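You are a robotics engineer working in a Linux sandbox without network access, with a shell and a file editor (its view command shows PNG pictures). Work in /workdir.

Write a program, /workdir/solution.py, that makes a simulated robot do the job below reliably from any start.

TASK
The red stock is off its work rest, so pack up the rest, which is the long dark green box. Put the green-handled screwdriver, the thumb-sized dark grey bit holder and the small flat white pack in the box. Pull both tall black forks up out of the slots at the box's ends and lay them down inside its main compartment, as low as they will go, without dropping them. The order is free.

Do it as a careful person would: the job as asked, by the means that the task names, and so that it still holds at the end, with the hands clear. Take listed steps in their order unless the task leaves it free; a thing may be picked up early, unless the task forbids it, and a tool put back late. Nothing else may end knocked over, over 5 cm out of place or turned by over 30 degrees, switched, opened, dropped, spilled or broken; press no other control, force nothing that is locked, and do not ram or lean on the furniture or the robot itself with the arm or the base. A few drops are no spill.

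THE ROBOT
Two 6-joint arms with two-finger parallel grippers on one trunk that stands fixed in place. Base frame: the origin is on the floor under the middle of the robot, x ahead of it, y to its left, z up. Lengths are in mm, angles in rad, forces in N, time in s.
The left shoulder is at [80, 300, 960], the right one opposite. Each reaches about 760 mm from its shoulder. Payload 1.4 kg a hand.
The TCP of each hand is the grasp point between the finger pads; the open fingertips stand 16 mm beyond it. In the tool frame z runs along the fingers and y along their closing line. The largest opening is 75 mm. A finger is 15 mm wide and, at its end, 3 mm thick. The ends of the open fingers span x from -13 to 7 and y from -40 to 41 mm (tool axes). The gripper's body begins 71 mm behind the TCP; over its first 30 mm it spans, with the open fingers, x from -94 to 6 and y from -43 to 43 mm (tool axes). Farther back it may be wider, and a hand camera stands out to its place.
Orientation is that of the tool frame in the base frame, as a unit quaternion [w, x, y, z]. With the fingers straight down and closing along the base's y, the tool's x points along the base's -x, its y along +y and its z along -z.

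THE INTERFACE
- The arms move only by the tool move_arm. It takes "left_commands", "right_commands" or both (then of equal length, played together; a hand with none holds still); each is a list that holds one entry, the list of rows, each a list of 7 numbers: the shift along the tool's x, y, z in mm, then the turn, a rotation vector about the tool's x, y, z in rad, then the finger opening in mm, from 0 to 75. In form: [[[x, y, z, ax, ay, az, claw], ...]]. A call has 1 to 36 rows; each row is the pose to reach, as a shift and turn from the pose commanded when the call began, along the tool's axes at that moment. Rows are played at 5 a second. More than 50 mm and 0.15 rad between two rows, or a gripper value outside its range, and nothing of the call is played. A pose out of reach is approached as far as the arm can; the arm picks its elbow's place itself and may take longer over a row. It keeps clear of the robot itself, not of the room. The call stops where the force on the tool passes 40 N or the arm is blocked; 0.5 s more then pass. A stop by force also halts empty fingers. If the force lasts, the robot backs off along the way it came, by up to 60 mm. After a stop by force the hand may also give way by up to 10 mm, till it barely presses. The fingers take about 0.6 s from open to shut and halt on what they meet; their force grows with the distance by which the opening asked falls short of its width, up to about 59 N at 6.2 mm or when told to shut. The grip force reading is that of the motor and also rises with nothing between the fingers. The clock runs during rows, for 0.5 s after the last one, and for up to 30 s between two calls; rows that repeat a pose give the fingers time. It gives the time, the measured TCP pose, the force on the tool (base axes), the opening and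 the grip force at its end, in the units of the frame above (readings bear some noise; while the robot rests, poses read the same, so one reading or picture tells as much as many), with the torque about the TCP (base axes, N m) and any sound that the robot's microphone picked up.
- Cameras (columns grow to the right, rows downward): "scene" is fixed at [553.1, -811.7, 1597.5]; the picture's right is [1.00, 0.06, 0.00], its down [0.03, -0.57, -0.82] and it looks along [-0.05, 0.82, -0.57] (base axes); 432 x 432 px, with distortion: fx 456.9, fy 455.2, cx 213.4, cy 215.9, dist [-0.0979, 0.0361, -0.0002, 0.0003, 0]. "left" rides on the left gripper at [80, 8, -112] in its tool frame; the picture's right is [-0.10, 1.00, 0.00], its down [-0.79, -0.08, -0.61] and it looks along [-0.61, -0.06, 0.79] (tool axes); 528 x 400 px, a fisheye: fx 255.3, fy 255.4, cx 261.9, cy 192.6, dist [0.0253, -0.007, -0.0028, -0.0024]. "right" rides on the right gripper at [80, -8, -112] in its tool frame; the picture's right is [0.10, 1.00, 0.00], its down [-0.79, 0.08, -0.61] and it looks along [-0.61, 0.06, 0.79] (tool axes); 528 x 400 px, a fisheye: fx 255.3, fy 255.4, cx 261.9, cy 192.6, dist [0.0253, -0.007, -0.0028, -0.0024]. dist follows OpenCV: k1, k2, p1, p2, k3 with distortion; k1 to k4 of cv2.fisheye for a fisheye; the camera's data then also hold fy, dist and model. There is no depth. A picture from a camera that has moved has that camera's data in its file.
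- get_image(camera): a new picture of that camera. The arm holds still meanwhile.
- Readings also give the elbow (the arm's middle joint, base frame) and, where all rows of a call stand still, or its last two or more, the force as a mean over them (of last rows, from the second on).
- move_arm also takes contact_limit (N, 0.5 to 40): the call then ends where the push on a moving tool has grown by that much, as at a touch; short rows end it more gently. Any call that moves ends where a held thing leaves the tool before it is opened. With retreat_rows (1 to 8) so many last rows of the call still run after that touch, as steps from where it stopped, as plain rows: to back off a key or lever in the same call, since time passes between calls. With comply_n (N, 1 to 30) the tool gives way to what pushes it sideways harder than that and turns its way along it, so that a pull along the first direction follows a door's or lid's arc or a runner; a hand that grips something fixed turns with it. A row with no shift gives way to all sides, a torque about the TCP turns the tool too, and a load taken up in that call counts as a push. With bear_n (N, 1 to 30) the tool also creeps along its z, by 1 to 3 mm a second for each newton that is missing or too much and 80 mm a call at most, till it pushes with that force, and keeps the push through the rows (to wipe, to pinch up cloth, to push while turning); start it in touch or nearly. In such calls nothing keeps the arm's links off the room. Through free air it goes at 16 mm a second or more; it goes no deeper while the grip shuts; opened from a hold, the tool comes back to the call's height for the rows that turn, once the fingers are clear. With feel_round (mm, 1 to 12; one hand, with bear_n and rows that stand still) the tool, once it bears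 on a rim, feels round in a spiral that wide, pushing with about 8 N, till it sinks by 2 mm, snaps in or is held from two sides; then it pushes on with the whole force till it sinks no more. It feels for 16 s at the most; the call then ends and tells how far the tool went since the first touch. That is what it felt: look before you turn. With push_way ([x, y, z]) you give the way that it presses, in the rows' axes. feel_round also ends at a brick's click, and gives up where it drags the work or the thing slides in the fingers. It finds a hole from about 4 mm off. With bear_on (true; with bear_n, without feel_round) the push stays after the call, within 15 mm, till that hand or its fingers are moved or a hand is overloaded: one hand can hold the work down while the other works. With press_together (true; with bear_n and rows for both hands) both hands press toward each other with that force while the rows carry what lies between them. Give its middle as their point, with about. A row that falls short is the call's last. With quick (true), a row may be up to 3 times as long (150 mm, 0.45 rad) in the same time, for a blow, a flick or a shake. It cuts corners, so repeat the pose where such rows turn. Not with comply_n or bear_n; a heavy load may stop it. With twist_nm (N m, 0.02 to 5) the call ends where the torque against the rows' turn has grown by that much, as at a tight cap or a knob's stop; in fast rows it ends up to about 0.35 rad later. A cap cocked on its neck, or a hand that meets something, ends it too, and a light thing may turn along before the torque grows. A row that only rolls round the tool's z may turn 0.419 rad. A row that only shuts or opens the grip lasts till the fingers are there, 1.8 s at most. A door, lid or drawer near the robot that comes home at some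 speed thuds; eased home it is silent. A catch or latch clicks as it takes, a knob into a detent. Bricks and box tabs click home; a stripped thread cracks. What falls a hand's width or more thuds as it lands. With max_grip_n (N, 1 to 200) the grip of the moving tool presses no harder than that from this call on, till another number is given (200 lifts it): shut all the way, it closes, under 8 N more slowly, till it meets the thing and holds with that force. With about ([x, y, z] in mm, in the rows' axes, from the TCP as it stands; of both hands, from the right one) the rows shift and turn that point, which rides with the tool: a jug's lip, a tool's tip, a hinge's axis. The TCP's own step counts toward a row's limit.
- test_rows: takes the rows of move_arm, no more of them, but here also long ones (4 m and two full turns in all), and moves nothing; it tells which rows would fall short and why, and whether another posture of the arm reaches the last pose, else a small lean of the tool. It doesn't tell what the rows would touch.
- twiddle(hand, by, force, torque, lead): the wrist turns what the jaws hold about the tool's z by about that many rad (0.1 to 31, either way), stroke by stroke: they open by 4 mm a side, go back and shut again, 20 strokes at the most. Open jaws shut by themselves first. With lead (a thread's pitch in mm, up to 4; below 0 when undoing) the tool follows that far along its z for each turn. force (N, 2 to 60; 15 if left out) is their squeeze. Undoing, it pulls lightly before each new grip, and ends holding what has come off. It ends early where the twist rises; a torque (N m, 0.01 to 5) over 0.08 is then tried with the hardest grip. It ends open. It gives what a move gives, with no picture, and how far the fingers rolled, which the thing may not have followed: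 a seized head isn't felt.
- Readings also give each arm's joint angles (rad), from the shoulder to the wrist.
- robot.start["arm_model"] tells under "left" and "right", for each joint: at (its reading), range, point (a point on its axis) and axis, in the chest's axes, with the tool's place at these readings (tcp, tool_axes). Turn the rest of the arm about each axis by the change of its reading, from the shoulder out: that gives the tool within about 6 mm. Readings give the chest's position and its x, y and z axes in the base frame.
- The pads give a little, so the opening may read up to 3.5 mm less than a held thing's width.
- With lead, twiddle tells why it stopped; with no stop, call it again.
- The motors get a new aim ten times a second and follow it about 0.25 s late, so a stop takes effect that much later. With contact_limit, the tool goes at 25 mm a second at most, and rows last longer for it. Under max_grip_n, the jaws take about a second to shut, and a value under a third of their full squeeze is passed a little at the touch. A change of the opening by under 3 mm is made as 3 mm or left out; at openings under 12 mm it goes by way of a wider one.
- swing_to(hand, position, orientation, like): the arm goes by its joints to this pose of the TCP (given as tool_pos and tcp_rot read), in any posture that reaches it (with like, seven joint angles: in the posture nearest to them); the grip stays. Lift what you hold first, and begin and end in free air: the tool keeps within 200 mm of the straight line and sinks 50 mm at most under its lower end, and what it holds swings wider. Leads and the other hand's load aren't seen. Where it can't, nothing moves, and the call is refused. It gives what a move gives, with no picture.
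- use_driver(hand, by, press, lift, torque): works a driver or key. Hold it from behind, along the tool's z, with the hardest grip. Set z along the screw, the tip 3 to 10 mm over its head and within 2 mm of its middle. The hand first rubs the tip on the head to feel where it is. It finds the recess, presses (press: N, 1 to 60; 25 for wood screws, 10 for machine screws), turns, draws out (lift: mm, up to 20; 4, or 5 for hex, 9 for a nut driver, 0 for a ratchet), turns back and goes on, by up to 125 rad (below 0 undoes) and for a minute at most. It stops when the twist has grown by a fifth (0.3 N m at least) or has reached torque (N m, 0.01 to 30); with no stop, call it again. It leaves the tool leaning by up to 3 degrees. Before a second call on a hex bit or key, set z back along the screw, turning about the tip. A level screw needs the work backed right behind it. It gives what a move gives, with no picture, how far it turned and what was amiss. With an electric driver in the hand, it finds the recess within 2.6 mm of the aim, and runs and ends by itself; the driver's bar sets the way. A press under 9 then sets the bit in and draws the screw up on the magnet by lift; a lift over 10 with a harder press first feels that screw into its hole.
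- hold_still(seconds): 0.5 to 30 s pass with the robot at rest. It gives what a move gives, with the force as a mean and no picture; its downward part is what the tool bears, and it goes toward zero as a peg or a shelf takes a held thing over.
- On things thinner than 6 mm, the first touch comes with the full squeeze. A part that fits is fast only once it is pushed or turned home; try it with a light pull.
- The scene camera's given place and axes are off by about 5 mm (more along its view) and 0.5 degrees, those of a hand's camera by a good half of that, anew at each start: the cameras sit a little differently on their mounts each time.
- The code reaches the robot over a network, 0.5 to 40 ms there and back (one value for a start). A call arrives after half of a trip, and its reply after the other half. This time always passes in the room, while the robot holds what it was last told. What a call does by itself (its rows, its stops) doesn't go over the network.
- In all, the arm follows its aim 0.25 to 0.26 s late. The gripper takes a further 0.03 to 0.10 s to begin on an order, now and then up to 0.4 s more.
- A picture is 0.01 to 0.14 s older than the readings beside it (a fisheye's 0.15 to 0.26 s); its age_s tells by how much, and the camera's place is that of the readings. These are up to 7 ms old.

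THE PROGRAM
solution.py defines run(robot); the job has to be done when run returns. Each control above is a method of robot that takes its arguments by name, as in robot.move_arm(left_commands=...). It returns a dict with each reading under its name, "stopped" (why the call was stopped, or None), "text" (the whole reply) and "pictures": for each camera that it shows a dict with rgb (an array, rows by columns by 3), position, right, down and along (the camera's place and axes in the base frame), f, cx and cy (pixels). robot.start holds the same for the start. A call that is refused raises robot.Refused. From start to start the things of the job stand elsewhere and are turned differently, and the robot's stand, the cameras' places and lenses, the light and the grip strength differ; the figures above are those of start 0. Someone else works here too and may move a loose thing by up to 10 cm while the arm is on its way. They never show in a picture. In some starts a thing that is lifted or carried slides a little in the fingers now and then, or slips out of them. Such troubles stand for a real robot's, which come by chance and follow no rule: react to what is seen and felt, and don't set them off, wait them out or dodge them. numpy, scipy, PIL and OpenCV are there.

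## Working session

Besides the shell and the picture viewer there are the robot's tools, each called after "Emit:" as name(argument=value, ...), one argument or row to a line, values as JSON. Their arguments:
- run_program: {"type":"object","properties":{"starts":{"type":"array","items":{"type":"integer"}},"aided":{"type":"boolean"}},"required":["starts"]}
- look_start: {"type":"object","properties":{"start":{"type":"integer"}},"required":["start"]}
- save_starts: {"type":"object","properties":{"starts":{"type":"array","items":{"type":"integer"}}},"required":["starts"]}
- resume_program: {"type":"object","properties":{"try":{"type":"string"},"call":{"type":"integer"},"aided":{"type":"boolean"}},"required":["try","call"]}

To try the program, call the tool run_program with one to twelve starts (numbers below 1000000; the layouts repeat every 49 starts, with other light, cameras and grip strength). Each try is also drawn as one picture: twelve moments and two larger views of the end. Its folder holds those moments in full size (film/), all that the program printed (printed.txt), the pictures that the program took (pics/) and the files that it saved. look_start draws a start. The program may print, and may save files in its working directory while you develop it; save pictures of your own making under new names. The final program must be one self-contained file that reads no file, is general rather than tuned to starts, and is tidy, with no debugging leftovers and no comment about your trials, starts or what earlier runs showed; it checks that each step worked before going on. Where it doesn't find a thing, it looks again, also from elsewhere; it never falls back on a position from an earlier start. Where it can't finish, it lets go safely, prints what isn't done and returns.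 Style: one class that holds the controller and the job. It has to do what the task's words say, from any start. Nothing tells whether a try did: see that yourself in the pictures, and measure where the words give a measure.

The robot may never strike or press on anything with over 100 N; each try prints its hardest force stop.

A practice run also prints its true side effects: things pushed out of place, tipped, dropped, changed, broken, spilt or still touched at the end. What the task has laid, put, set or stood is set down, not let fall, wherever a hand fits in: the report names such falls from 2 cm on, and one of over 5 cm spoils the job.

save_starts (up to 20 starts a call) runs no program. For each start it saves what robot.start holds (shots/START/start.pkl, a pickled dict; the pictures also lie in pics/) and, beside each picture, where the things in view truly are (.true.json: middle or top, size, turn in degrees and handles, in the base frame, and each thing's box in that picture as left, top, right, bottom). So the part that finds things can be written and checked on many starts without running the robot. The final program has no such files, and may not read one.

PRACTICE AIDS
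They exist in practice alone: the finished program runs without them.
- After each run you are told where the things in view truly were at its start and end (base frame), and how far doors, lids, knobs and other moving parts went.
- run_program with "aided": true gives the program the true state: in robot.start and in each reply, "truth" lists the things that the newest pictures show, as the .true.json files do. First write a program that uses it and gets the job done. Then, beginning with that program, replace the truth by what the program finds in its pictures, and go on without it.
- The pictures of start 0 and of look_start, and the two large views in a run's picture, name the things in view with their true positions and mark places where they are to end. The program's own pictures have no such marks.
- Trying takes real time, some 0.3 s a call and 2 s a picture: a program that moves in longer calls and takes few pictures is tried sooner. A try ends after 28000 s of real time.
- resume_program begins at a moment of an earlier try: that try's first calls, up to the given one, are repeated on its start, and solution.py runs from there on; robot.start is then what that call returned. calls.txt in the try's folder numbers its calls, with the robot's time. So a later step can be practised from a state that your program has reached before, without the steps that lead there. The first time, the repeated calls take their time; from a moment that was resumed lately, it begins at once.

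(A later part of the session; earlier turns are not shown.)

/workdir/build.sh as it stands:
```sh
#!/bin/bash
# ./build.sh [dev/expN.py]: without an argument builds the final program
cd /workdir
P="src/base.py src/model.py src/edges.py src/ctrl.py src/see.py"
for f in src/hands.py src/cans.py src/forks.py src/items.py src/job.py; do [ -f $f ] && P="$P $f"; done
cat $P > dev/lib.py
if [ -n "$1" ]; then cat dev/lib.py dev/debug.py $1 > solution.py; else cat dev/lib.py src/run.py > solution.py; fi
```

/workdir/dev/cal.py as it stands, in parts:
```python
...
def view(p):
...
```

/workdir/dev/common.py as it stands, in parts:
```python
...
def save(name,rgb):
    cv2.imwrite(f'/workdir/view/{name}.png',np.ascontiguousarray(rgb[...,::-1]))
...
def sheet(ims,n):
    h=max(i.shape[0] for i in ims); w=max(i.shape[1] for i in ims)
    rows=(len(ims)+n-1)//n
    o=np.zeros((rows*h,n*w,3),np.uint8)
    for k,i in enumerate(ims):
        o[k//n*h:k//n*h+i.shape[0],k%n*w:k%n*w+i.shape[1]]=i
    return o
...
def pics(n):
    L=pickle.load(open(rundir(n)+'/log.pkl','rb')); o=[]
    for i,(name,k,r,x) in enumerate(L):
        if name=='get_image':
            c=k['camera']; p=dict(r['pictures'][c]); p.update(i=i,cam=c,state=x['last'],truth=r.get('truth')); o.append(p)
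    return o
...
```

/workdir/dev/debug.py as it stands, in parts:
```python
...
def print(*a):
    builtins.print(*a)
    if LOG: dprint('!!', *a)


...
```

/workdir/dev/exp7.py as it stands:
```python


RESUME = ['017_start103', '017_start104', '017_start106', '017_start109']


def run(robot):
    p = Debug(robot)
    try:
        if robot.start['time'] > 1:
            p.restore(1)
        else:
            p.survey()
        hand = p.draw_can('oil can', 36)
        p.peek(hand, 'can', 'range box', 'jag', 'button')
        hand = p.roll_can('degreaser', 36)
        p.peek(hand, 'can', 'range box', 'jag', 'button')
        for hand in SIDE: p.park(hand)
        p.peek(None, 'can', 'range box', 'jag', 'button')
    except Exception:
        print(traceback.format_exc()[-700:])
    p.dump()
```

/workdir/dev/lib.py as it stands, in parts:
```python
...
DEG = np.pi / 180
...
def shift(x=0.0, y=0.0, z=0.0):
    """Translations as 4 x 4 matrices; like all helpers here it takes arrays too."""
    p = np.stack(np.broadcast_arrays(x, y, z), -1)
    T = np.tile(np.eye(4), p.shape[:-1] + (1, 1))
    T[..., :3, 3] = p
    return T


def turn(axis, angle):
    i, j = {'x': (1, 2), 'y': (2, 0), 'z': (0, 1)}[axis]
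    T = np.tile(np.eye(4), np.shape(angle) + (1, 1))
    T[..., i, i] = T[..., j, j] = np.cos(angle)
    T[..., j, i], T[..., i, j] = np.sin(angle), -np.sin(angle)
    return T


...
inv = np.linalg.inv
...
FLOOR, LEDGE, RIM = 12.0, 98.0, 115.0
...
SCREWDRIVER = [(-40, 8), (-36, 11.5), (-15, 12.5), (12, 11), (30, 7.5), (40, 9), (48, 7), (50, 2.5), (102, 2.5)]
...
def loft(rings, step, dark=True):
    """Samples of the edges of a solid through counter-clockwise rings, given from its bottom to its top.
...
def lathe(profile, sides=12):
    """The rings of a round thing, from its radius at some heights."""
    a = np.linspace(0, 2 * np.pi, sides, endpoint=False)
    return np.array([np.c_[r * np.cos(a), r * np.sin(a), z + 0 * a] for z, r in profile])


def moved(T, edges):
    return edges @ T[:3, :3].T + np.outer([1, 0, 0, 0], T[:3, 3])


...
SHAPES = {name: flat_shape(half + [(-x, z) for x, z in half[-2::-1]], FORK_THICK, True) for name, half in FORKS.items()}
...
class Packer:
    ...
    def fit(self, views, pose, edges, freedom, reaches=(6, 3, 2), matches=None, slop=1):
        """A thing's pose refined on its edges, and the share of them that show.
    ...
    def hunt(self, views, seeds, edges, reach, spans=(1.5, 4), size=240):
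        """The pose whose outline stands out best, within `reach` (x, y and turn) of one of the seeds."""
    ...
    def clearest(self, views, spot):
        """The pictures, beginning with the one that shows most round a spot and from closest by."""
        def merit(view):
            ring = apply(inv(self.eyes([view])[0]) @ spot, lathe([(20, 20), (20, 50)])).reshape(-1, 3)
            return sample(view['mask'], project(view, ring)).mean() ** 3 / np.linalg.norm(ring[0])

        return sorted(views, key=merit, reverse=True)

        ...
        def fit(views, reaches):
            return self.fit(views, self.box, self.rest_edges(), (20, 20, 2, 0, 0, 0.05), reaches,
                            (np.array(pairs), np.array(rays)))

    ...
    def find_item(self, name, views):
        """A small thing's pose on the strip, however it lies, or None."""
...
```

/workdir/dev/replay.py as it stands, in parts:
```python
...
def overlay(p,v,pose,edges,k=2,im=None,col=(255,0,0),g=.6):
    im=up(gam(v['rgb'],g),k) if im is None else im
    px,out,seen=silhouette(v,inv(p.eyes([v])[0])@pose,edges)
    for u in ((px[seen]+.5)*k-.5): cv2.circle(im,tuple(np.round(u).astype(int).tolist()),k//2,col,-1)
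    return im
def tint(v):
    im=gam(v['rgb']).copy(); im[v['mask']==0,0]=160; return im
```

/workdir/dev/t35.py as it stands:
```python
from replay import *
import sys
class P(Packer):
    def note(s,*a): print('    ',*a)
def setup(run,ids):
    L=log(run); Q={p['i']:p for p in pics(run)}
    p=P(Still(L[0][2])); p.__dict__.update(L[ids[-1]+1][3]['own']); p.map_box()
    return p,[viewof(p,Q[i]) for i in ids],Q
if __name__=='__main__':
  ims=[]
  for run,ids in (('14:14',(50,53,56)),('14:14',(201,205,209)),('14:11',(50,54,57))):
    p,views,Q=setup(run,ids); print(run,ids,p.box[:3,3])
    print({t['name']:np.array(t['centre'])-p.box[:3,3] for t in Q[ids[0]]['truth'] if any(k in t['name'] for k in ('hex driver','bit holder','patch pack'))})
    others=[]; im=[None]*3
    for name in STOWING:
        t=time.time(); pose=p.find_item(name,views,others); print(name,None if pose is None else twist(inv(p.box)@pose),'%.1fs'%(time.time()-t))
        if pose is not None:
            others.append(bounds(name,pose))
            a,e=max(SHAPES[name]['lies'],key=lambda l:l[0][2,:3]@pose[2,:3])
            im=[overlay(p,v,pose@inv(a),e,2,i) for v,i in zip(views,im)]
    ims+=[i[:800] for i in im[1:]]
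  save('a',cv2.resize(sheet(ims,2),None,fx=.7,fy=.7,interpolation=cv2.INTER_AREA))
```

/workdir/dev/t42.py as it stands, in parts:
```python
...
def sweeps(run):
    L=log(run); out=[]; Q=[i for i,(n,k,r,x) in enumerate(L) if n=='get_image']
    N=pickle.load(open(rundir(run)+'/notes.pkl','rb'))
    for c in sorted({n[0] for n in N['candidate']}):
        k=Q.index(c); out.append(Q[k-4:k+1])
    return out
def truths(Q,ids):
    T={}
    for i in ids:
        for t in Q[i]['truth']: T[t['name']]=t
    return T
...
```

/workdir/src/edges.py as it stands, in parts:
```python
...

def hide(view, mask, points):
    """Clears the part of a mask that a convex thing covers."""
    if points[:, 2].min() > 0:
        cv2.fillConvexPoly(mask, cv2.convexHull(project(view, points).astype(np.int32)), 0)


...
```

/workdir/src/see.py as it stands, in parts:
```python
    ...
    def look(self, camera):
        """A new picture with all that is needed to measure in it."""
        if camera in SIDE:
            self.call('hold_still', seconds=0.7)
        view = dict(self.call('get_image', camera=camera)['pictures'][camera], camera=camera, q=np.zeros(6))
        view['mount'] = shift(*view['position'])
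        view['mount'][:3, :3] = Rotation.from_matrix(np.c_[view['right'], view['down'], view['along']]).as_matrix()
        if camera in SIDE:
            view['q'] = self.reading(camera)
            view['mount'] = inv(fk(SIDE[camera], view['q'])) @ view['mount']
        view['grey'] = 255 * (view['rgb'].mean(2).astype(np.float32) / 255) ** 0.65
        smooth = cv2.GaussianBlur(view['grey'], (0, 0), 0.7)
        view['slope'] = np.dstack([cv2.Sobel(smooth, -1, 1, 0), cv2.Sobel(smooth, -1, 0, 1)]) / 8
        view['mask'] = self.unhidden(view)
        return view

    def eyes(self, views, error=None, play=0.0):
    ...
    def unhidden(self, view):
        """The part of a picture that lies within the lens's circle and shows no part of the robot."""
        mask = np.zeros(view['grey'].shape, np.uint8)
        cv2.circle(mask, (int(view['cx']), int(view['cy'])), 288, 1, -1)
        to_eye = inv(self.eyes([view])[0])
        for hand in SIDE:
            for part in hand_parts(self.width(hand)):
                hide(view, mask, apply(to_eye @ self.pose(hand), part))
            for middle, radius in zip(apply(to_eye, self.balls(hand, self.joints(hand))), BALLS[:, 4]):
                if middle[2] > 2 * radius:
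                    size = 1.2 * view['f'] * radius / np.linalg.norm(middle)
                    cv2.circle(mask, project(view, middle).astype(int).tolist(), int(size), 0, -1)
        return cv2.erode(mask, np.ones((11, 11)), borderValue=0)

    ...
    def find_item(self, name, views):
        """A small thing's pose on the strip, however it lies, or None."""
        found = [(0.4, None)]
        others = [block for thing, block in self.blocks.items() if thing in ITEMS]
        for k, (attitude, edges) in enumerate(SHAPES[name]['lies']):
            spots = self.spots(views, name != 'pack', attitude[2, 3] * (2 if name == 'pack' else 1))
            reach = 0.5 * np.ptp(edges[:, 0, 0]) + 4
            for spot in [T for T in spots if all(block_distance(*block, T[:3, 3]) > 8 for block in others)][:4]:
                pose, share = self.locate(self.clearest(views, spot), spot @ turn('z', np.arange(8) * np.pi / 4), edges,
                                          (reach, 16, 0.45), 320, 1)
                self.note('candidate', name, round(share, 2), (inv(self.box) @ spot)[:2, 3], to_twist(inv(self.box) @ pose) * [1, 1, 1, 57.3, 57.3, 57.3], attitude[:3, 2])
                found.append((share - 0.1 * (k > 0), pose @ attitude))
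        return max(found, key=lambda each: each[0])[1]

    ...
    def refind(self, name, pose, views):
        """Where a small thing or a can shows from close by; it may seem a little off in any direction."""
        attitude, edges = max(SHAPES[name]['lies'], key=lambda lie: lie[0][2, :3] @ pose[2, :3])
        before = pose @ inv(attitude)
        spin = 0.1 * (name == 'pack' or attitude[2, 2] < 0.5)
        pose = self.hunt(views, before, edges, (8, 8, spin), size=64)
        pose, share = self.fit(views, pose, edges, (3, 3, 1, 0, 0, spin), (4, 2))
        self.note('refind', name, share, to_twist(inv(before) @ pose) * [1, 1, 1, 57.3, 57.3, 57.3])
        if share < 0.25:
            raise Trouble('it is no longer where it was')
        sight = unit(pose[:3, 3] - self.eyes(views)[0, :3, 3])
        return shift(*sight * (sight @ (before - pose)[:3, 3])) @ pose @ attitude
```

View /workdir/view/a.png

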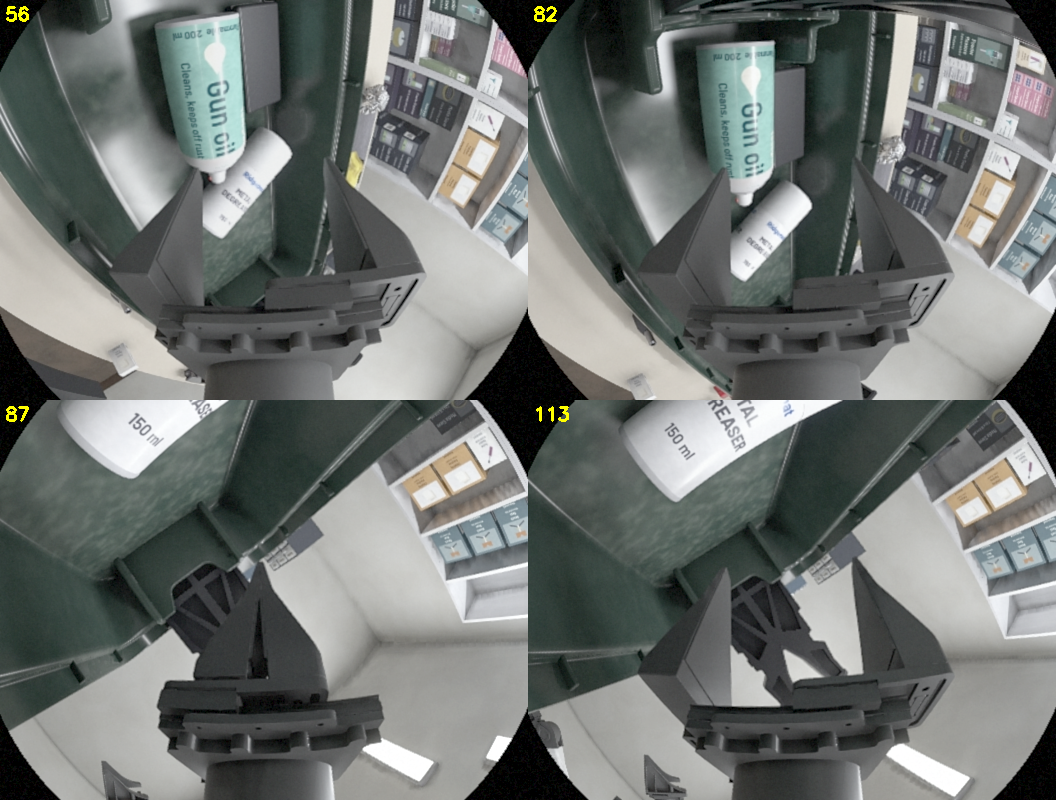

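```bash
cd /workdir; grep -n '!!\|# \(item\|candidate\|refind\|lowered\)' runs/018_start115/debug.txt | cut -c1-170 | head -30; echo; grep -n '!!\|# \(item\|candidate\|refind\|lowered\)' runs/018_start116/debug.txt | cut -c1-170 | head -50
```

```text
72:   # candidate screwdriver 0.63 [-227.  171.] [-235.   170.5   -0.1   -0.     0.   168.5] [1. 0. 0.]
73:   # candidate bit holder 0.57 [-278.  102.] [-277.3  101.2    0.1   -0.    -0.  -173. ] [0. 0. 1.]
74:   # candidate pack 0.9 [-266. -135.] [-259.5 -138.6   -0.2    0.     0.   147.8] [0. 0. 1.]
75:   # candidate pack 0.43 [-128.  -69.] [-129.   -52.     0.1    0.     0.    89.9] [0. 0. 1.]
76:   # candidate pack 0.43 [ -95. -417.] [ -84.4 -423.    -0.     0.     0.    94.2] [1. 0. 0.]
77:   # item screwdriver left -37.165186904524525 [ -46.3    2.3    2.6    5.7    6.7   33.2 -104.8  126.   -35.2  -45.3   26.2]
78:   # item screwdriver right -585.2851415233769 [ 89.3  -0.9 -25.2  10.    7.  -39.1 -90.6  54.1  45.4 -45.3  27.7]
79:   # item screwdriver left -43.79051868795308 [-167.6   10.3    0.4   -4.6    4.8   34.3 -104.6  126.2  -39.3  -45.7   23.8]
80:   # item screwdriver right -545.060525621594 [  16.9   -6.5  -23.9   10.     7.   -55.7 -177.5   31.1   42.1  -42.3    1.9]
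81:   # item screwdriver left 6.609122023905243 [-155.7   12.    -0.    10.     7.    28.8  -78.    -2.3    0.2   21.7   23.3]
86:   # refind screwdriver 0.6935483870967742 [ 3.1  3.   0.4  0.   0.  -1.6]
126:   # lowered 1.1576822354424994
155:   # candidate bit holder 0.64 [-278.  105.] [-277.1  101.4    0.     0.     0.     8. ] [0. 0. 1.]
156:   # candidate bit holder 0.49 [-251.  -66.] [-246.4  -69.    -0.4    0.     0.   169.3] [1. 0. 0.]
157:   # candidate bit holder 0.36 [-221.  -69.] [-237.1  -71.    -0.4   -0.    -0.   -11.7] [1. 0. 0.]
158:   # candidate pack 0.87 [-269. -135.] [-259.5 -139.5   -0.3    0.     0.   147.6] [0. 0. 1.]
159:   # candidate pack 0.48 [ -68. -300.] [ -71.5 -309.8    0.    -0.     0.    91.1] [0. 0. 1.]
160:   # candidate pack 0.5 [ -86. -414.] [ -84.  -424.     0.1   -0.     0.   -85.6] [1. 0. 0.]
161:   # candidate pack 0.69 [ -62. -297.] [ -74.  -328.3    0.2   -0.    -0.    87.9] [1. 0. 0.]
162:!! screwdriver: it is not to be seen on the bench
179:   # candidate screwdriver 0.7 [-221.  -69.] [-209.1  -74.4   -0.1   -0.     0.   169.3] [1. 0. 0.]
180:   # candidate screwdriver 0.38 [-320.  309.] [-312.6  316.     0.    -0.     0.    86.6] [1. 0. 0.]
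181:   # candidate bit holder 0.68 [-278.  102.] [-277.2  101.4    0.1   -0.     0.    47.3] [0. 0. 1.]
182:   # candidate bit holder 0.45 [-278.  102.] [-277.4  101.7    0.1   -0.     0.  -164.8] [1. 0. 0.]
183:   # candidate pack 0.82 [-254. -144.] [-259.2 -139.4   -0.4   -0.     0.   147.6] [0. 0. 1.]
184:   # candidate pack 0.4 [ -92. -417.] [ -84.5 -423.7    0.    -0.     0.   -87. ] [1. 0. 0.]
185:   # item screwdriver left -24.673675756073983 [-177.9   51.6    0.    -8.7    7.    -9.6 -107.8   63.1    8.6  -21.8   14.8]
186:   # item screwdriver right -45.935037662484376 [296.   44.9  -0.1 -20.7   6.7   7.5 -91.9  72.5  -2.9 -41.3  16.7]
191:   # refind screwdriver 0.25 [ 5.9  3.   0.1  0.  -0.  -1.1]
230:   # lowered 5.139835146350214

72:   # candidate screwdriver 0.65 [-254.  171.] [-236.5  169.8   -0.1   -0.     0.   168.2] [1. 0. 0.]
73:   # candidate screwdriver 0.63 [-224.  159.] [-236.3  169.8   -0.2   -0.     0.   168.2] [1. 0. 0.]
74:   # candidate bit holder 0.56 [-275.  -75.] [-273.9  -78.7    0.1    0.    -0.    34.4] [0. 0. 1.]
75:   # candidate bit holder 0.48 [-275.  -78.] [-273.9  -76.6    0.1    0.     0.    67.9] [1. 0. 0.]
76:   # candidate pack 0.73 [-197. -285.] [-195.4 -289.3   -0.2    0.     0.    58.5] [0. 0. 1.]
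77:   # candidate pack 0.62 [-194. -291.] [-195.4 -295.     0.2    0.    -0.  -121.5] [1. 0. 0.]
78:   # item screwdriver left -45.98778138575314 [ -16.9   50.1    0.3    9.7    7.    23.5 -109.    64.8   30.2  -44.7   18.2]
79:   # item screwdriver right -591.3655878582215 [ 168.1   -1.5  -25.2   10.     7.   -41.7 -109.    50.6   45.5  -45.7   26.6]
80:   # item screwdriver left -53.51688169478702 [-151.3   51.6   -0.1  -15.     6.8   17.6 -103.3   64.3   27.6  -45.7   25.8]
81:   # item screwdriver right -561.4203549470146 [  73.2   -5.9  -24.1   10.     7.   -56.7 -174.8   32.5   45.8  -41.2    4. ]
82:   # item screwdriver left 4.772603576314959 [ 276.8   22.3   -0.     0.     7.   -18.  -105.5   80.7    4.6   44.8    9.3]
87:   # refind screwdriver 0.484375 [ 1.2  1.5  0.4 -0.   0.  -1.2]
128:   # lowered 2.2966008997778045
160:   # candidate bit holder 0.62 [-275.  -78.] [-273.4  -78.6    0.2    0.     0.    85.7] [0. 0. 1.]
161:   # candidate bit holder 0.51 [-236. -159.] [-253.  -151.1   -0.4    0.    -0.   163.9] [1. 0. 0.]
162:   # candidate pack 0.76 [-200. -294.] [-195.1 -288.9   -0.1   -0.     0.  -121.8] [0. 0. 1.]
163:   # candidate pack 0.46 [-194. -303.] [-197.5 -306.7   -0.     0.    -0.  -120.3] [1. 0. 0.]
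164:!! screwdriver: it is not to be seen on the bench
180:   # candidate screwdriver 0.69 [-236. -162.] [-218.5 -158.1   -0.2   -0.     0.   166.7] [1. 0. 0.]
181:   # candidate bit holder 0.63 [-275.  -78.] [-273.1  -78.2    0.3   -0.     0.   -68.7] [0. 0. 1.]
182:   # candidate bit holder 0.36 [-275.  -78.] [-273.9  -77.7   -0.     0.    -0.  -152.1] [1. 0. 0.]
183:   # candidate pack 0.81 [-197. -285.] [-195.4 -289.6   -0.3   -0.     0.  -121.2] [0. 0. 1.]
184:   # candidate pack 0.58 [-194. -291.] [-194.9 -292.4    0.2   -0.    -0.  -121.6] [1. 0. 0.]
185:   # item screwdriver left -29.031018988475083 [ -10.5   51.2   -0.1   -3.7    3.5   -7.  -110.    62.9    8.   -23.4   17.7]
186:   # item screwdriver right -79.72265162333393 [-152.9   10.7    2.1    9.9    7.   -18.8 -110.    17.2   29.9  -37.    27.9]
191:   # refind screwdriver 0.46875 [ 1.7  2.3  0.1  0.  -0.  -1.1]
229:   # lowered 3.5422664960944505
243:   # item bit holder left -7.032416205924973 [-45.8  29.8  24.8   5.    6.9 -60.8 149.5   0.   -0.   -0.2   2.9]
248:   # refind bit holder 0.5714285714285714 [-3.8  1.1  0.2 -0.  -0.  -0. ]
287:   # lowered 6.469756126760758
301:   # item pack left -7.330996479099066 [-213.6   48.3   28.3   15.2    1.2  -62.8   62.2   -0.1   -0.    11.8    1. ]
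306:   # refind pack 0.9230769230769231 [-0.4  0.6 -0.1  0.   0.   1. ]
319:!! pack: the hand does not get to it
347:   # candidate pack 0.77 [-194. -285.] [-193.6 -289.    -0.3    0.     0.    58.6] [0. 0. 1.]
348:   # candidate pack 0.36 [-173. -309.] [-185.4 -307.6    0.1   -0.     0.   148.1] [ 0. -1.  0.]
349:   # candidate pack 0.38 [-191. -393.] [-151.9 -405.5   -0.2   -0.     0.   -51.8] [1. 0. 0.]
350:   # item pack left -7.233209921835803 [ -9.5  48.6  11.2  16.8   1.5 -62.3  78.9  -0.2   0.2  10.5   1. ]
355:   # refind pack 0.8076923076923077 [-1.4  0.9 -0.  -0.  -0.   1.8]
390:   # lowered 2.4099385257046566
452:   # lowered 3.1921728563222156
513:   # lowered 1.9068397136865667
533:!! All is packed.
```

```bash
cd /workdir/dev; export OMP_NUM_THREADS=1; cat > t68.py <<'E'
from t42 import *
ims=[]
for run in ('18:115','18:116'):
    ids=sweeps(run)[1]; p,views,Q=setup(run,ids); p.blocks={}
    print(run,ids,[Q[i]['cam'] for i in ids])
    pose=p.find_item('screwdriver',views)
    spot=p.box@shift(*((-221,-69) if '115' in run else (-236,-162)))
    for v in p.clearest(views,spot)[:2]: ims.append(tint(v))
save('a',sheet(ims,2))
E
python t68.py
```

```text
18:115 [126, 130, 133, 136, 138] ['right', 'left', 'left', 'left', 'scene']
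     candidate screwdriver 0.12 [-278.  102.] [-315.1  108.9   -0.1    0.    -0.   -19.7] [1. 0. 0.]
     candidate screwdriver 0.28 [-251.  -66.] [-248.1  -69.8   -0.5   -0.     0.   174.1] [1. 0. 0.]
     candidate screwdriver 0.27 [-221.  -69.] [-247.2  -69.9   -0.5   -0.     0.   173.8] [1. 0. 0.]
     candidate screwdriver 0.3 [-320.  306.] [-312.9  316.9    0.2   -0.    -0.    86.4] [1. 0. 0.]
18:116 [128, 132, 136, 140, 142] ['right', 'left', 'left', 'left', 'scene']
     candidate screwdriver 0.25 [-275.  -78.] [-270.7 -108.8   -0.2   -0.     0.   -84.3] [1. 0. 0.]
     candidate screwdriver 0.32 [-233. -153.] [-226.8 -163.1   -0.7   -0.    -0.   -20.7] [1. 0. 0.]
     candidate screwdriver 0.19 [ -62. -381.] [ -31.  -439.2   -0.     0.    -0.   132.3] [1. 0. 0.]
     candidate screwdriver 0.25 [-200. -279.] [-208.3 -296.4   -0.    -0.    -0.  -121.6] [1. 0. 0.]
```

View /workdir/view/a.png

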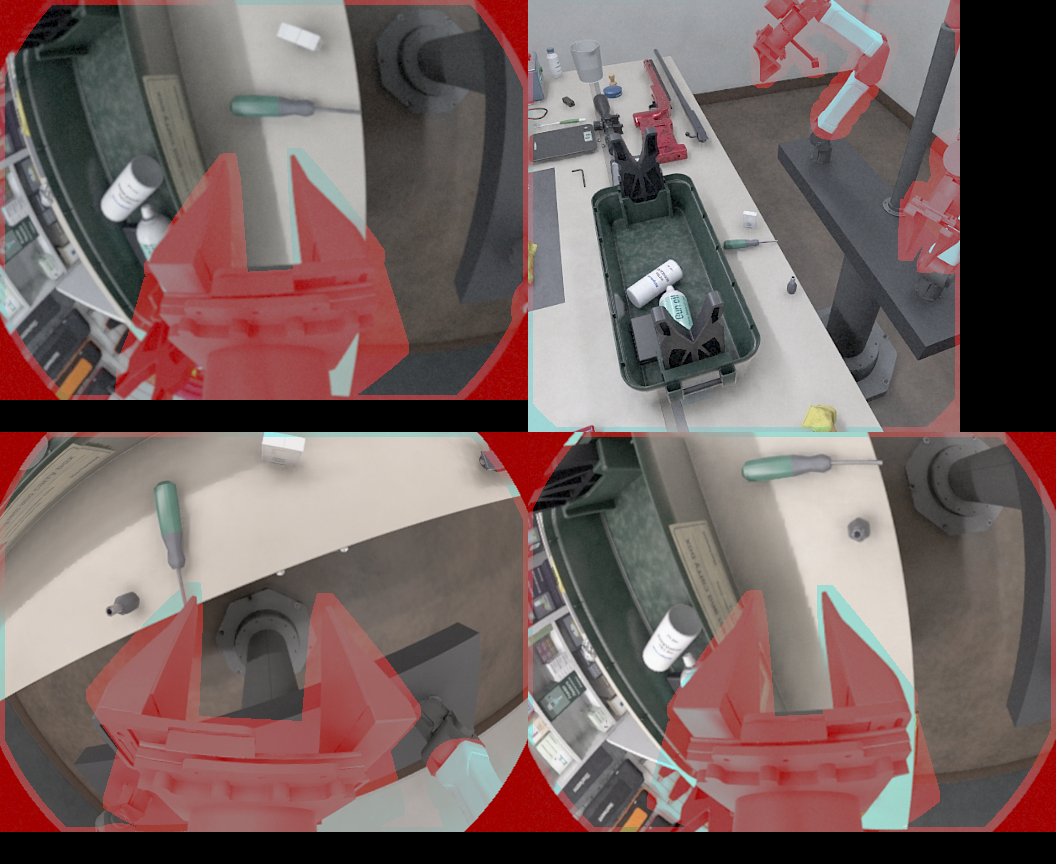

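```bash
cd /workdir; python - <<'E'
import re
s=open('src/edges.py').read()
s=s.replace('''def hide(view, mask, points):''','''def shaded(view, name=None):
    """A picture with the grey values that show a thing best: for the screwdriver, what is green counts as dark."""
    rgb = 255 * (view['rgb'].astype(np.float32) / 255) ** 0.65
    grey = rgb.mean(2)
    if name == 'screwdriver':
        grey -= 4 * cv2.GaussianBlur(rgb @ np.float32([-0.5, 1, -0.5]), (0, 0), 1)
    smooth = cv2.GaussianBlur(grey, (0, 0), 0.7)
    return dict(view, grey=grey, slope=np.dstack([cv2.Sobel(smooth, -1, 1, 0), cv2.Sobel(smooth, -1, 0, 1)]) / 8)


def hide(view, mask, points):''')
open('src/edges.py','w').write(s)
s=open('src/see.py').read()
s=s.replace('''        view['grey'] = 255 * (view['rgb'].mean(2).astype(np.float32) / 255) ** 0.65
        smooth = cv2.GaussianBlur(view['grey'], (0, 0), 0.7)
        view['slope'] = np.dstack([cv2.Sobel(smooth, -1, 1, 0), cv2.Sobel(smooth, -1, 0, 1)]) / 8
        view['mask'] = self.unhidden(view)
        return view
''','''        return shaded(dict(view, mask=self.unhidden(view)))
''')
s=s.replace("mask = np.zeros(view['grey'].shape, np.uint8)","mask = np.zeros(view['rgb'].shape[:2], np.uint8)")
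s=s.replace('''        found = [(0.4, None)]
''','''        views, found = [shaded(view, name) for view in views], [(0.4, None)]
''')
s=s.replace('''        before = pose @ inv(attitude)
''','''        views, before = [shaded(view, name) for view in views], pose @ inv(attitude)
''')
open('src/see.py','w').write(s)
E
./build.sh dev/exp7.py; cd dev; export OMP_NUM_THREADS=1; python t68.py | grep -v "er 0\.[012]"; (python t42.py 16:9 16:3 16:37 16:4 16:24 16:5 16:8 16:16 17:101 17:102 > /tmp/a.txt & python t42.py 17:103 17:104 17:105 17:106 17:107 17:108 17:109 17:110 17:111 17:113 > /tmp/b.txt; wait); cat /tmp/a.txt /tmp/b.txt | grep scre | cut -c1-150
```

```text
18:115 [126, 130, 133, 136, 138] ['right', 'left', 'left', 'left', 'scene']
     candidate screwdriver 0.66 [-212.  -72.] [-209.2  -74.7   -0.2   -0.     0.   169.5] [1. 0. 0.]
     candidate screwdriver 0.6 [-251.  -63.] [-209.4  -74.7   -0.2   -0.     0.   169.4] [1. 0. 0.]
     candidate screwdriver 0.3 [-320.  306.] [-314.5  316.1   -0.1    0.    -0.    82.7] [1. 0. 0.]
18:116 [128, 132, 136, 140, 142] ['right', 'left', 'left', 'left', 'scene']
     candidate screwdriver 0.64 [-221. -162.] [-217.8 -158.6   -0.1   -0.     0.   166.7] [1. 0. 0.]
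16:9 67: scre 0.76/0.00/0.25 [ 3.6 -0.9] | bit  0.68/0.43/0.28 [-2.7  1. ] | pack 0.82/0.43/0.38 [-3.  -0.9] |  12s
16:3 68: scre 0.74/0.00/0.27 [-0.5 -2.2] | bit  0.54/0.31/0.37 [-4.  -1.1] | pack 0.77/0.32/0.38 [-2.8 -1.7] |  12s
16:37 68: scre 0.71/0.30/0.20 [1.1 0.3] | bit  0.45/0.22/0.29 [-2.7  2.1] | pack 0.83/0.33/0.39 [-2.9  0.7] |  13s
16:37 141: scre 0.65/0.00/0.18 [-1.6  1.5] | bit  0.63/0.21/0.23 [-3.   3.2] | pack 0.88/0.42/0.35 [-2.1  2.3] |  13s
16:4 68: scre 0.62/0.00/0.24 [ 0.3 -2.6] | bit  0.45/0.27/0.31 [-4.6  2.2] | pack 0.88/0.57/0.40 [-2.4 -0.2] |  14s
16:24 69: scre 0.67/0.00/0.35 [-0.3 -3. ] | bit  0.53/0.42/0.29 [-3.5 -3.1] | pack 0.74/0.40/0.27 [-3.7 -3.4] |  15s
16:5 68: scre 0.76/0.44/0.22 [-1.2 -3. ] | bit  0.68/0.32/0.26 [-3.8 -1.4] | pack 0.64/0.26/0.28 [-3.8 -2.5] |  14s
16:8 68: scre 0.64/0.00/0.32 [-0.2  1.8] | bit  0.71/0.33/0.27 [-3.9 -0.5] | pack 0.76/0.37/0.34 [-4.3 -0.4] |  13s
16:16 69: scre 0.57/0.00/0.22 [0.7 0.1] | bit  0.56/0.30/0.32 [-3.2 -2.2] | pack 0.85/0.50/0.29 [-3.4 -0.7] |  12s
17:101 68: scre 0.64/0.00/0.29 [-0.7 -1.9] | bit  0.56/0.22/0.33 [-3.3 -2.1] | pack 0.74/0.62/0.42 [-3.7 -1.1] |  12s
17:102 69: scre 0.67/0.00/0.32 [ 1.6 -2.4] | bit  0.53/0.31/0.24 [-1.4 -0.6] | pack 0.79/0.39/0.29 [-1.4 -1.2] |  11s
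17:103 67: scre 0.69/0.00/0.53 [ 0.7 -1.8] | bit  0.72/0.37/0.50 [-2.5 -1.4] | pack 0.87/0.51/0.31 [-2.3 -0.9] |  13s
17:104 69: scre 0.67/0.19/0.14 [ 0.1 -2.3] | bit  0.48/0.33/0.21 [-2.6 -1.4] | pack 0.70/0.41/0.27 [-2.1 -1.5] |  13s
17:105 68: scre 0.78/0.00/0.42 [-0.1 -1.1] | bit  0.66/0.35/0.36 [-3.6  0.6] | pack 0.77/0.44/0.36 [-2.5 -1. ] |  13s
17:106 68: scre 0.74/0.00/0.40 [ 0.6 -1.9] | bit  0.62/0.26/0.37 [-2.  -0.9] | pack 0.86/0.40/0.44 [-2.1 -1.5] |  9s
17:106 139: scre 0.75/0.00/0.31 [ 0.3 -2. ] | bit  0.66/0.31/0.32 [-1.7 -0.2] | pack 0.83/0.32/0.25 [-1.6 -1.4] |  10s
17:107 68: scre 0.68/0.00/0.57 [ 1.5 -1.1] | bit  0.58/0.17/0.24 [-2.2  0.2] | pack 0.81/0.42/0.37 [-2.7 -1.5] |  13s
17:108 69: scre 0.76/0.00/0.27 [ 2.3 -2.5] | bit  0.42/0.31/0.21 [-2.8 -3.9] | pack 0.81/0.27/0.50 [-1.7 -3.2] |  14s
17:109 69: scre 0.64/0.21/0.08 [0.6 1.1] | bit  0.67/0.27/0.21 [-2.8  0.4] | pack 0.74/0.40/0.23 [-2.3 -4.3] |  12s
17:110 68: scre 0.58/0.36/0.20 [1.1 0.1] | bit  0.66/0.38/0.29 [-2.3 -0.1] | pack 0.63/0.30/0.42 [-2.  -1.2] |  13s
17:110 137: scre 0.61/0.00/0.20 [ 5.7 -0.2] | bit  0.48/0.36/0.48 [-2.9 -1.5] | pack 0.81/0.31/0.31 [-3.5 -1. ] |  17s
17:111 68: scre 0.64/0.27/0.19 [ 1.7 -3.6] | bit  0.57/0.32/0.25 [-2.3 -1.4] | pack 0.64/0.48/0.35 [-5.7 -2. ] |  13s
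17:113 69: scre 0.77/0.00/0.26 [ 1.8 -1.6] | bit  0.54/0.29/0.22 [-2.1 -1.6] | pack 0.72/0.30/0.40 [-3.6 -1.6] |  13s
```

```bash
cd /workdir/dev; export OMP_NUM_THREADS=1; cat > t68.py <<'E'
from t42 import *
ims=[]
for run in ('17:103','17:107','17:105'):
    ids=sweeps(run)[0]; p,views,Q=setup(run,ids); p.blocks={}; C=[]; p.note=lambda *a: C.append(a)
    pose=p.find_item('screwdriver',views)
    print(run,[(c[2],c[4][[0,1,5]].round()) for c in C])
    c=sorted([c for c in C if abs(c[4][1]-174)>30],key=lambda c:-c[2])[0]
    T=p.box@shift(*c[4][:2])@turn('z',c[4][5]*DEG)
    v=p.clearest(views,T)[0]
    ims.append(overlay(p,v,T,SHAPES['screwdriver']['lies'][0][1],1,col=(255,0,0)))
    ims.append(np.dstack([np.clip(shaded(v,'screwdriver')['grey']+40,0,255).astype(np.uint8)]*3))
save('a',sheet(ims,2))
E
python t68.py
```

```text
17:103 [(np.float64(0.69), array([-234.,  168.,  168.])), (np.float64(0.27), array([-195.,   95.,   58.])), (np.float64(0.53), array([-319.,  232.,   89.])), (np.float64(0.27), array([-319., -302.,  -86.]))]
17:107 [(np.float64(0.68), array([-234.,  169.,  169.])), (np.float64(0.24), array([-198.,   10.,   78.])), (np.float64(0.19), array([-186., -162.,   95.])), (np.float64(0.57), array([-324.,  263.,  -95.]))]
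17:105 [(np.float64(0.78), array([-235.,  169.,  168.])), (np.float64(0.31), array([-255.,  130.,   68.])), (np.float64(0.42), array([-319.,  241.,  -87.])), (np.float64(0.09), array([-296., -305., -149.]))]
```

View /workdir/view/a.png

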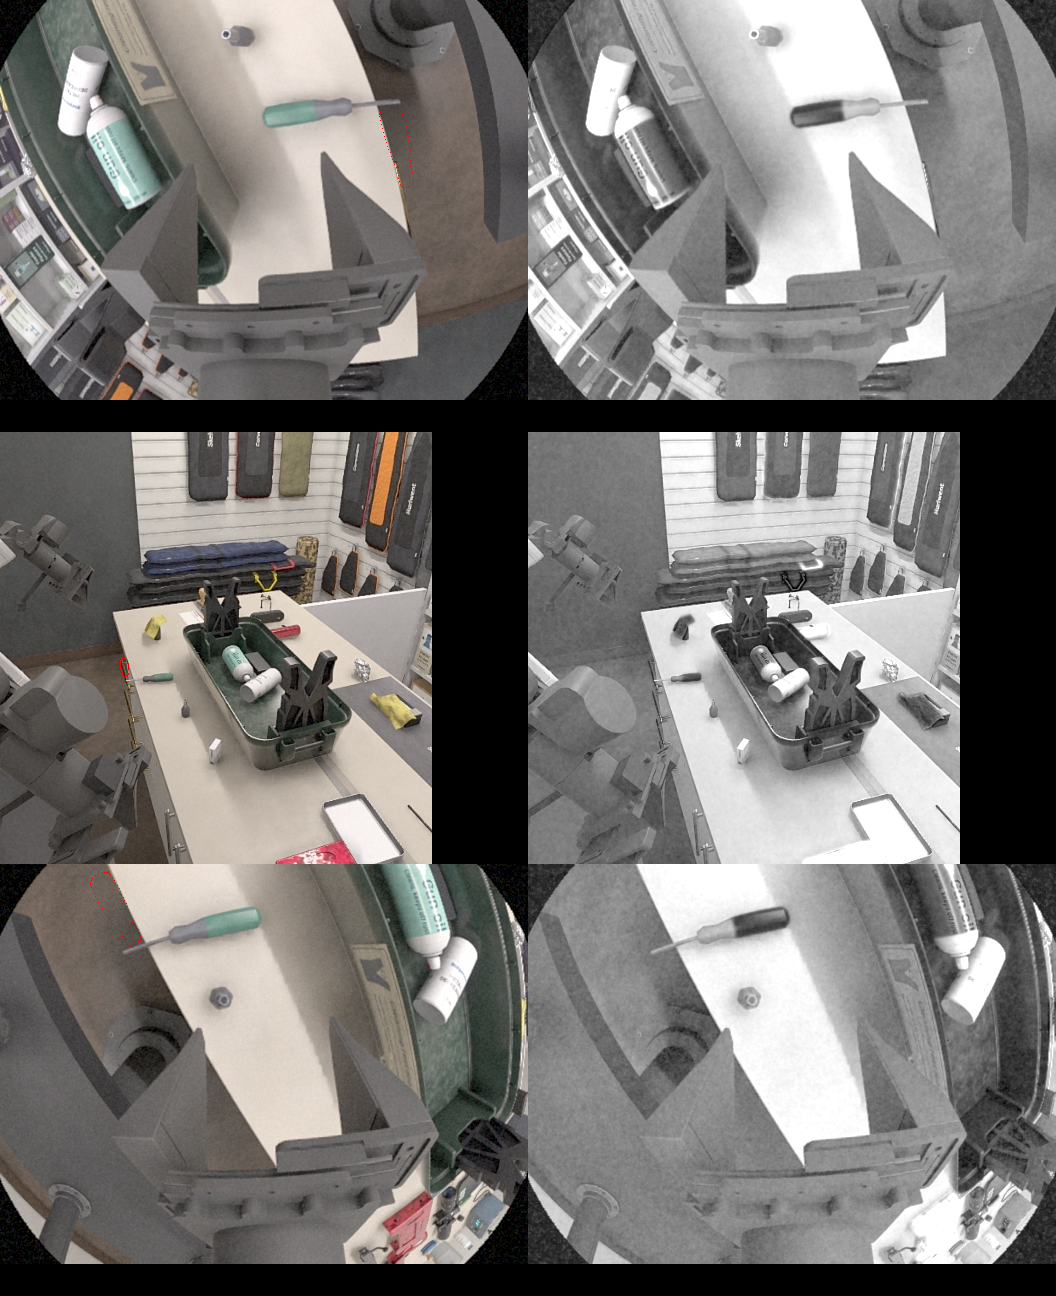

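```bash
cd /workdir/dev; export OMP_NUM_THREADS=1; cat > t69.py <<'E'
"""screwdriver in the box"""
from t42 import *
def shade(view,a,b):
    rgb = 255 * (view['rgb'].astype(np.float32) / 255) ** 0.65
    grey = a*rgb.mean(2)-b * cv2.GaussianBlur(rgb @ np.float32([-0.5, 1, -0.5]), (0, 0), 1)
    smooth = cv2.GaussianBlur(grey, (0, 0), 0.7)
    return dict(view, grey=grey, slope=np.dstack([cv2.Sobel(smooth, -1, 1, 0), cv2.Sobel(smooth, -1, 0, 1)]) / 8)
lying_=SHAPES['screwdriver']['lies'][0][0]
E_=moved(lying_,loft(lathe(SCREWDRIVER[:4]),3,True))
for run in sys.argv[1:]:
    L=log(run); Q=pics(run)
    first=[q for q in Q if 'screwdriver' in L[q['i']][3]['own']['packed'] and q['cam']!='scene'][0]
    p,views,Q=setup(run,[first['i']]); T=truths(Q,[first['i'],first['i']+1]); pose=p.packed['screwdriver']
    seed=p.box@shift(*pose[:2,3],FLOOR)@turn('z',np.arctan2(pose[1,2],pose[0,2]))
    t=T.get('green hex driver'); s='%s true %s yaw %4.0f'%(run,(np.array(t['centre'])-p.box[:3,3]).round()[:2],t['yaw']%180) if t else run
    for a,b in ((1,4),(0,6),(0.3,6)):
        V=[shade(v,a,b) for v in views]
        P_=p.hunt(V,seed,E_[::2],(40,90,0.7),size=480); P_=p.hunt(V,P_,E_,(8,6,0.3),size=80)
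        P_,share=p.fit(V,P_,E_,(3,3,1,0,0,0.1),(4,2)); B=inv(p.box)@P_@lying_
        s+=' | %.2f %s az %4.0f'%(share,B[:2,3].round(),(np.arctan2(B[1,2],B[0,2])/DEG-90)%180)
    print(s,flush=True)
E
(python t69.py 16:9 16:3 16:37 16:4 16:24 16:5 16:8 16:16 17:101 17:102 > /tmp/a.txt & python t69.py 17:103 17:104 17:105 17:106 17:107 17:108 17:109 17:110 17:111 17:113 > /tmp/b.txt; wait); cat /tmp/a.txt /tmp/b.txt
```

```text
16:9 true [  73. -139.] yaw  171 | 0.42 [  63. -120.] az  164 | 0.50 [  78. -114.] az  161 | 0.52 [  80. -113.] az  163
16:3 true [  11. -127.] yaw  161 | 0.63 [  16. -104.] az  165 | 0.61 [  16. -104.] az  165 | 0.59 [  16. -104.] az  165
16:37 true [ -4. -69.] yaw   35 | 0.35 [   7. -100.] az   32 | 0.42 [  7. -99.] az   32 | 0.50 [  7. -99.] az   31
16:4 true [ -13. -121.] yaw  159 | 0.67 [  15. -110.] az  163 | 0.47 [  15. -110.] az  162 | 0.57 [  15. -110.] az  163
16:24 true [  -2. -102.] yaw  147 | 0.25 [ -5. -57.] az  116 | 0.25 [ 19. -73.] az  144 | 0.29 [ 19. -72.] az  143
16:5 true [ -37. -128.] yaw  151 | 0.33 [ -38. -105.] az  171 | 0.58 [ -37. -106.] az  174 | 0.38 [ -37. -105.] az  174
16:8 true [  70. -147.] yaw  163 | 0.30 [  71. -117.] az  170 | 0.37 [  85. -115.] az  165 | 0.40 [  87. -114.] az  165
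16:16 true [  15. -146.] yaw  167 | 0.28 [   7. -117.] az  165 | 0.54 [  23. -106.] az  166 | 0.58 [  23. -106.] az  166
17:101 true [ 90. -99.] yaw    0 | 0.23 [  73. -112.] az    9 | 0.27 [  91. -140.] az  178 | 0.00 [  90. -144.] az    6
17:102 true [ 77. -79.] yaw  178 | 0.37 [  82. -116.] az    2 | 0.25 [  92. -132.] az    3 | 0.30 [  93. -133.] az    5
17:103 true [ -43. -136.] yaw    1 | 0.35 [ -45. -109.] az  175 | 0.62 [ -45. -110.] az  176 | 0.43 [ -45. -109.] az  175
17:104 true [ 82. -89.] yaw  179 | 0.20 [  75. -112.] az   11 | 0.17 [  93. -135.] az    1 | 0.30 [  94. -137.] az  179
17:105 true [ 95. -93.] yaw  179 | 0.22 [  73. -103.] az   10 | 0.35 [  90. -137.] az    3 | 0.36 [  90. -138.] az    3
17:106 true [-18. -78.] yaw   34 | 0.00 [ 20. -98.] az   15 | 0.39 [   7. -110.] az   30 | 0.32 [   8. -109.] az   27
17:107 true [ 87. -95.] yaw    0 | 0.00 [ 69. -98.] az    5 | 0.21 [  88. -132.] az    1 | 0.00 [  88. -133.] az    0
17:108 true [  11. -103.] yaw  150 | 0.20 [-16. -63.] az  117 | 0.25 [ 40. -69.] az  137 | 0.27 [ 39. -70.] az  138
17:109 true [   3. -143.] yaw  163 | 0.40 [  -0. -104.] az  165 | 0.50 [   8. -107.] az  164 | 0.37 [   8. -107.] az  164
17:110 true [ -8. -77.] yaw   37 | 0.32 [ 30. -98.] az   15 | 0.32 [  22. -100.] az   36 | 0.34 [  23. -101.] az   35
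17:111 true [ -40. -110.] yaw  171 | 0.30 [-34. -91.] az  168 | 0.74 [-35. -92.] az  167 | 0.60 [-35. -91.] az  167
17:113 true [ -16. -130.] yaw  158 | 0.40 [ -0. -99.] az  169 | 0.37 [  -0. -100.] az  170 | 0.42 [ -0. -99.] az  170
```

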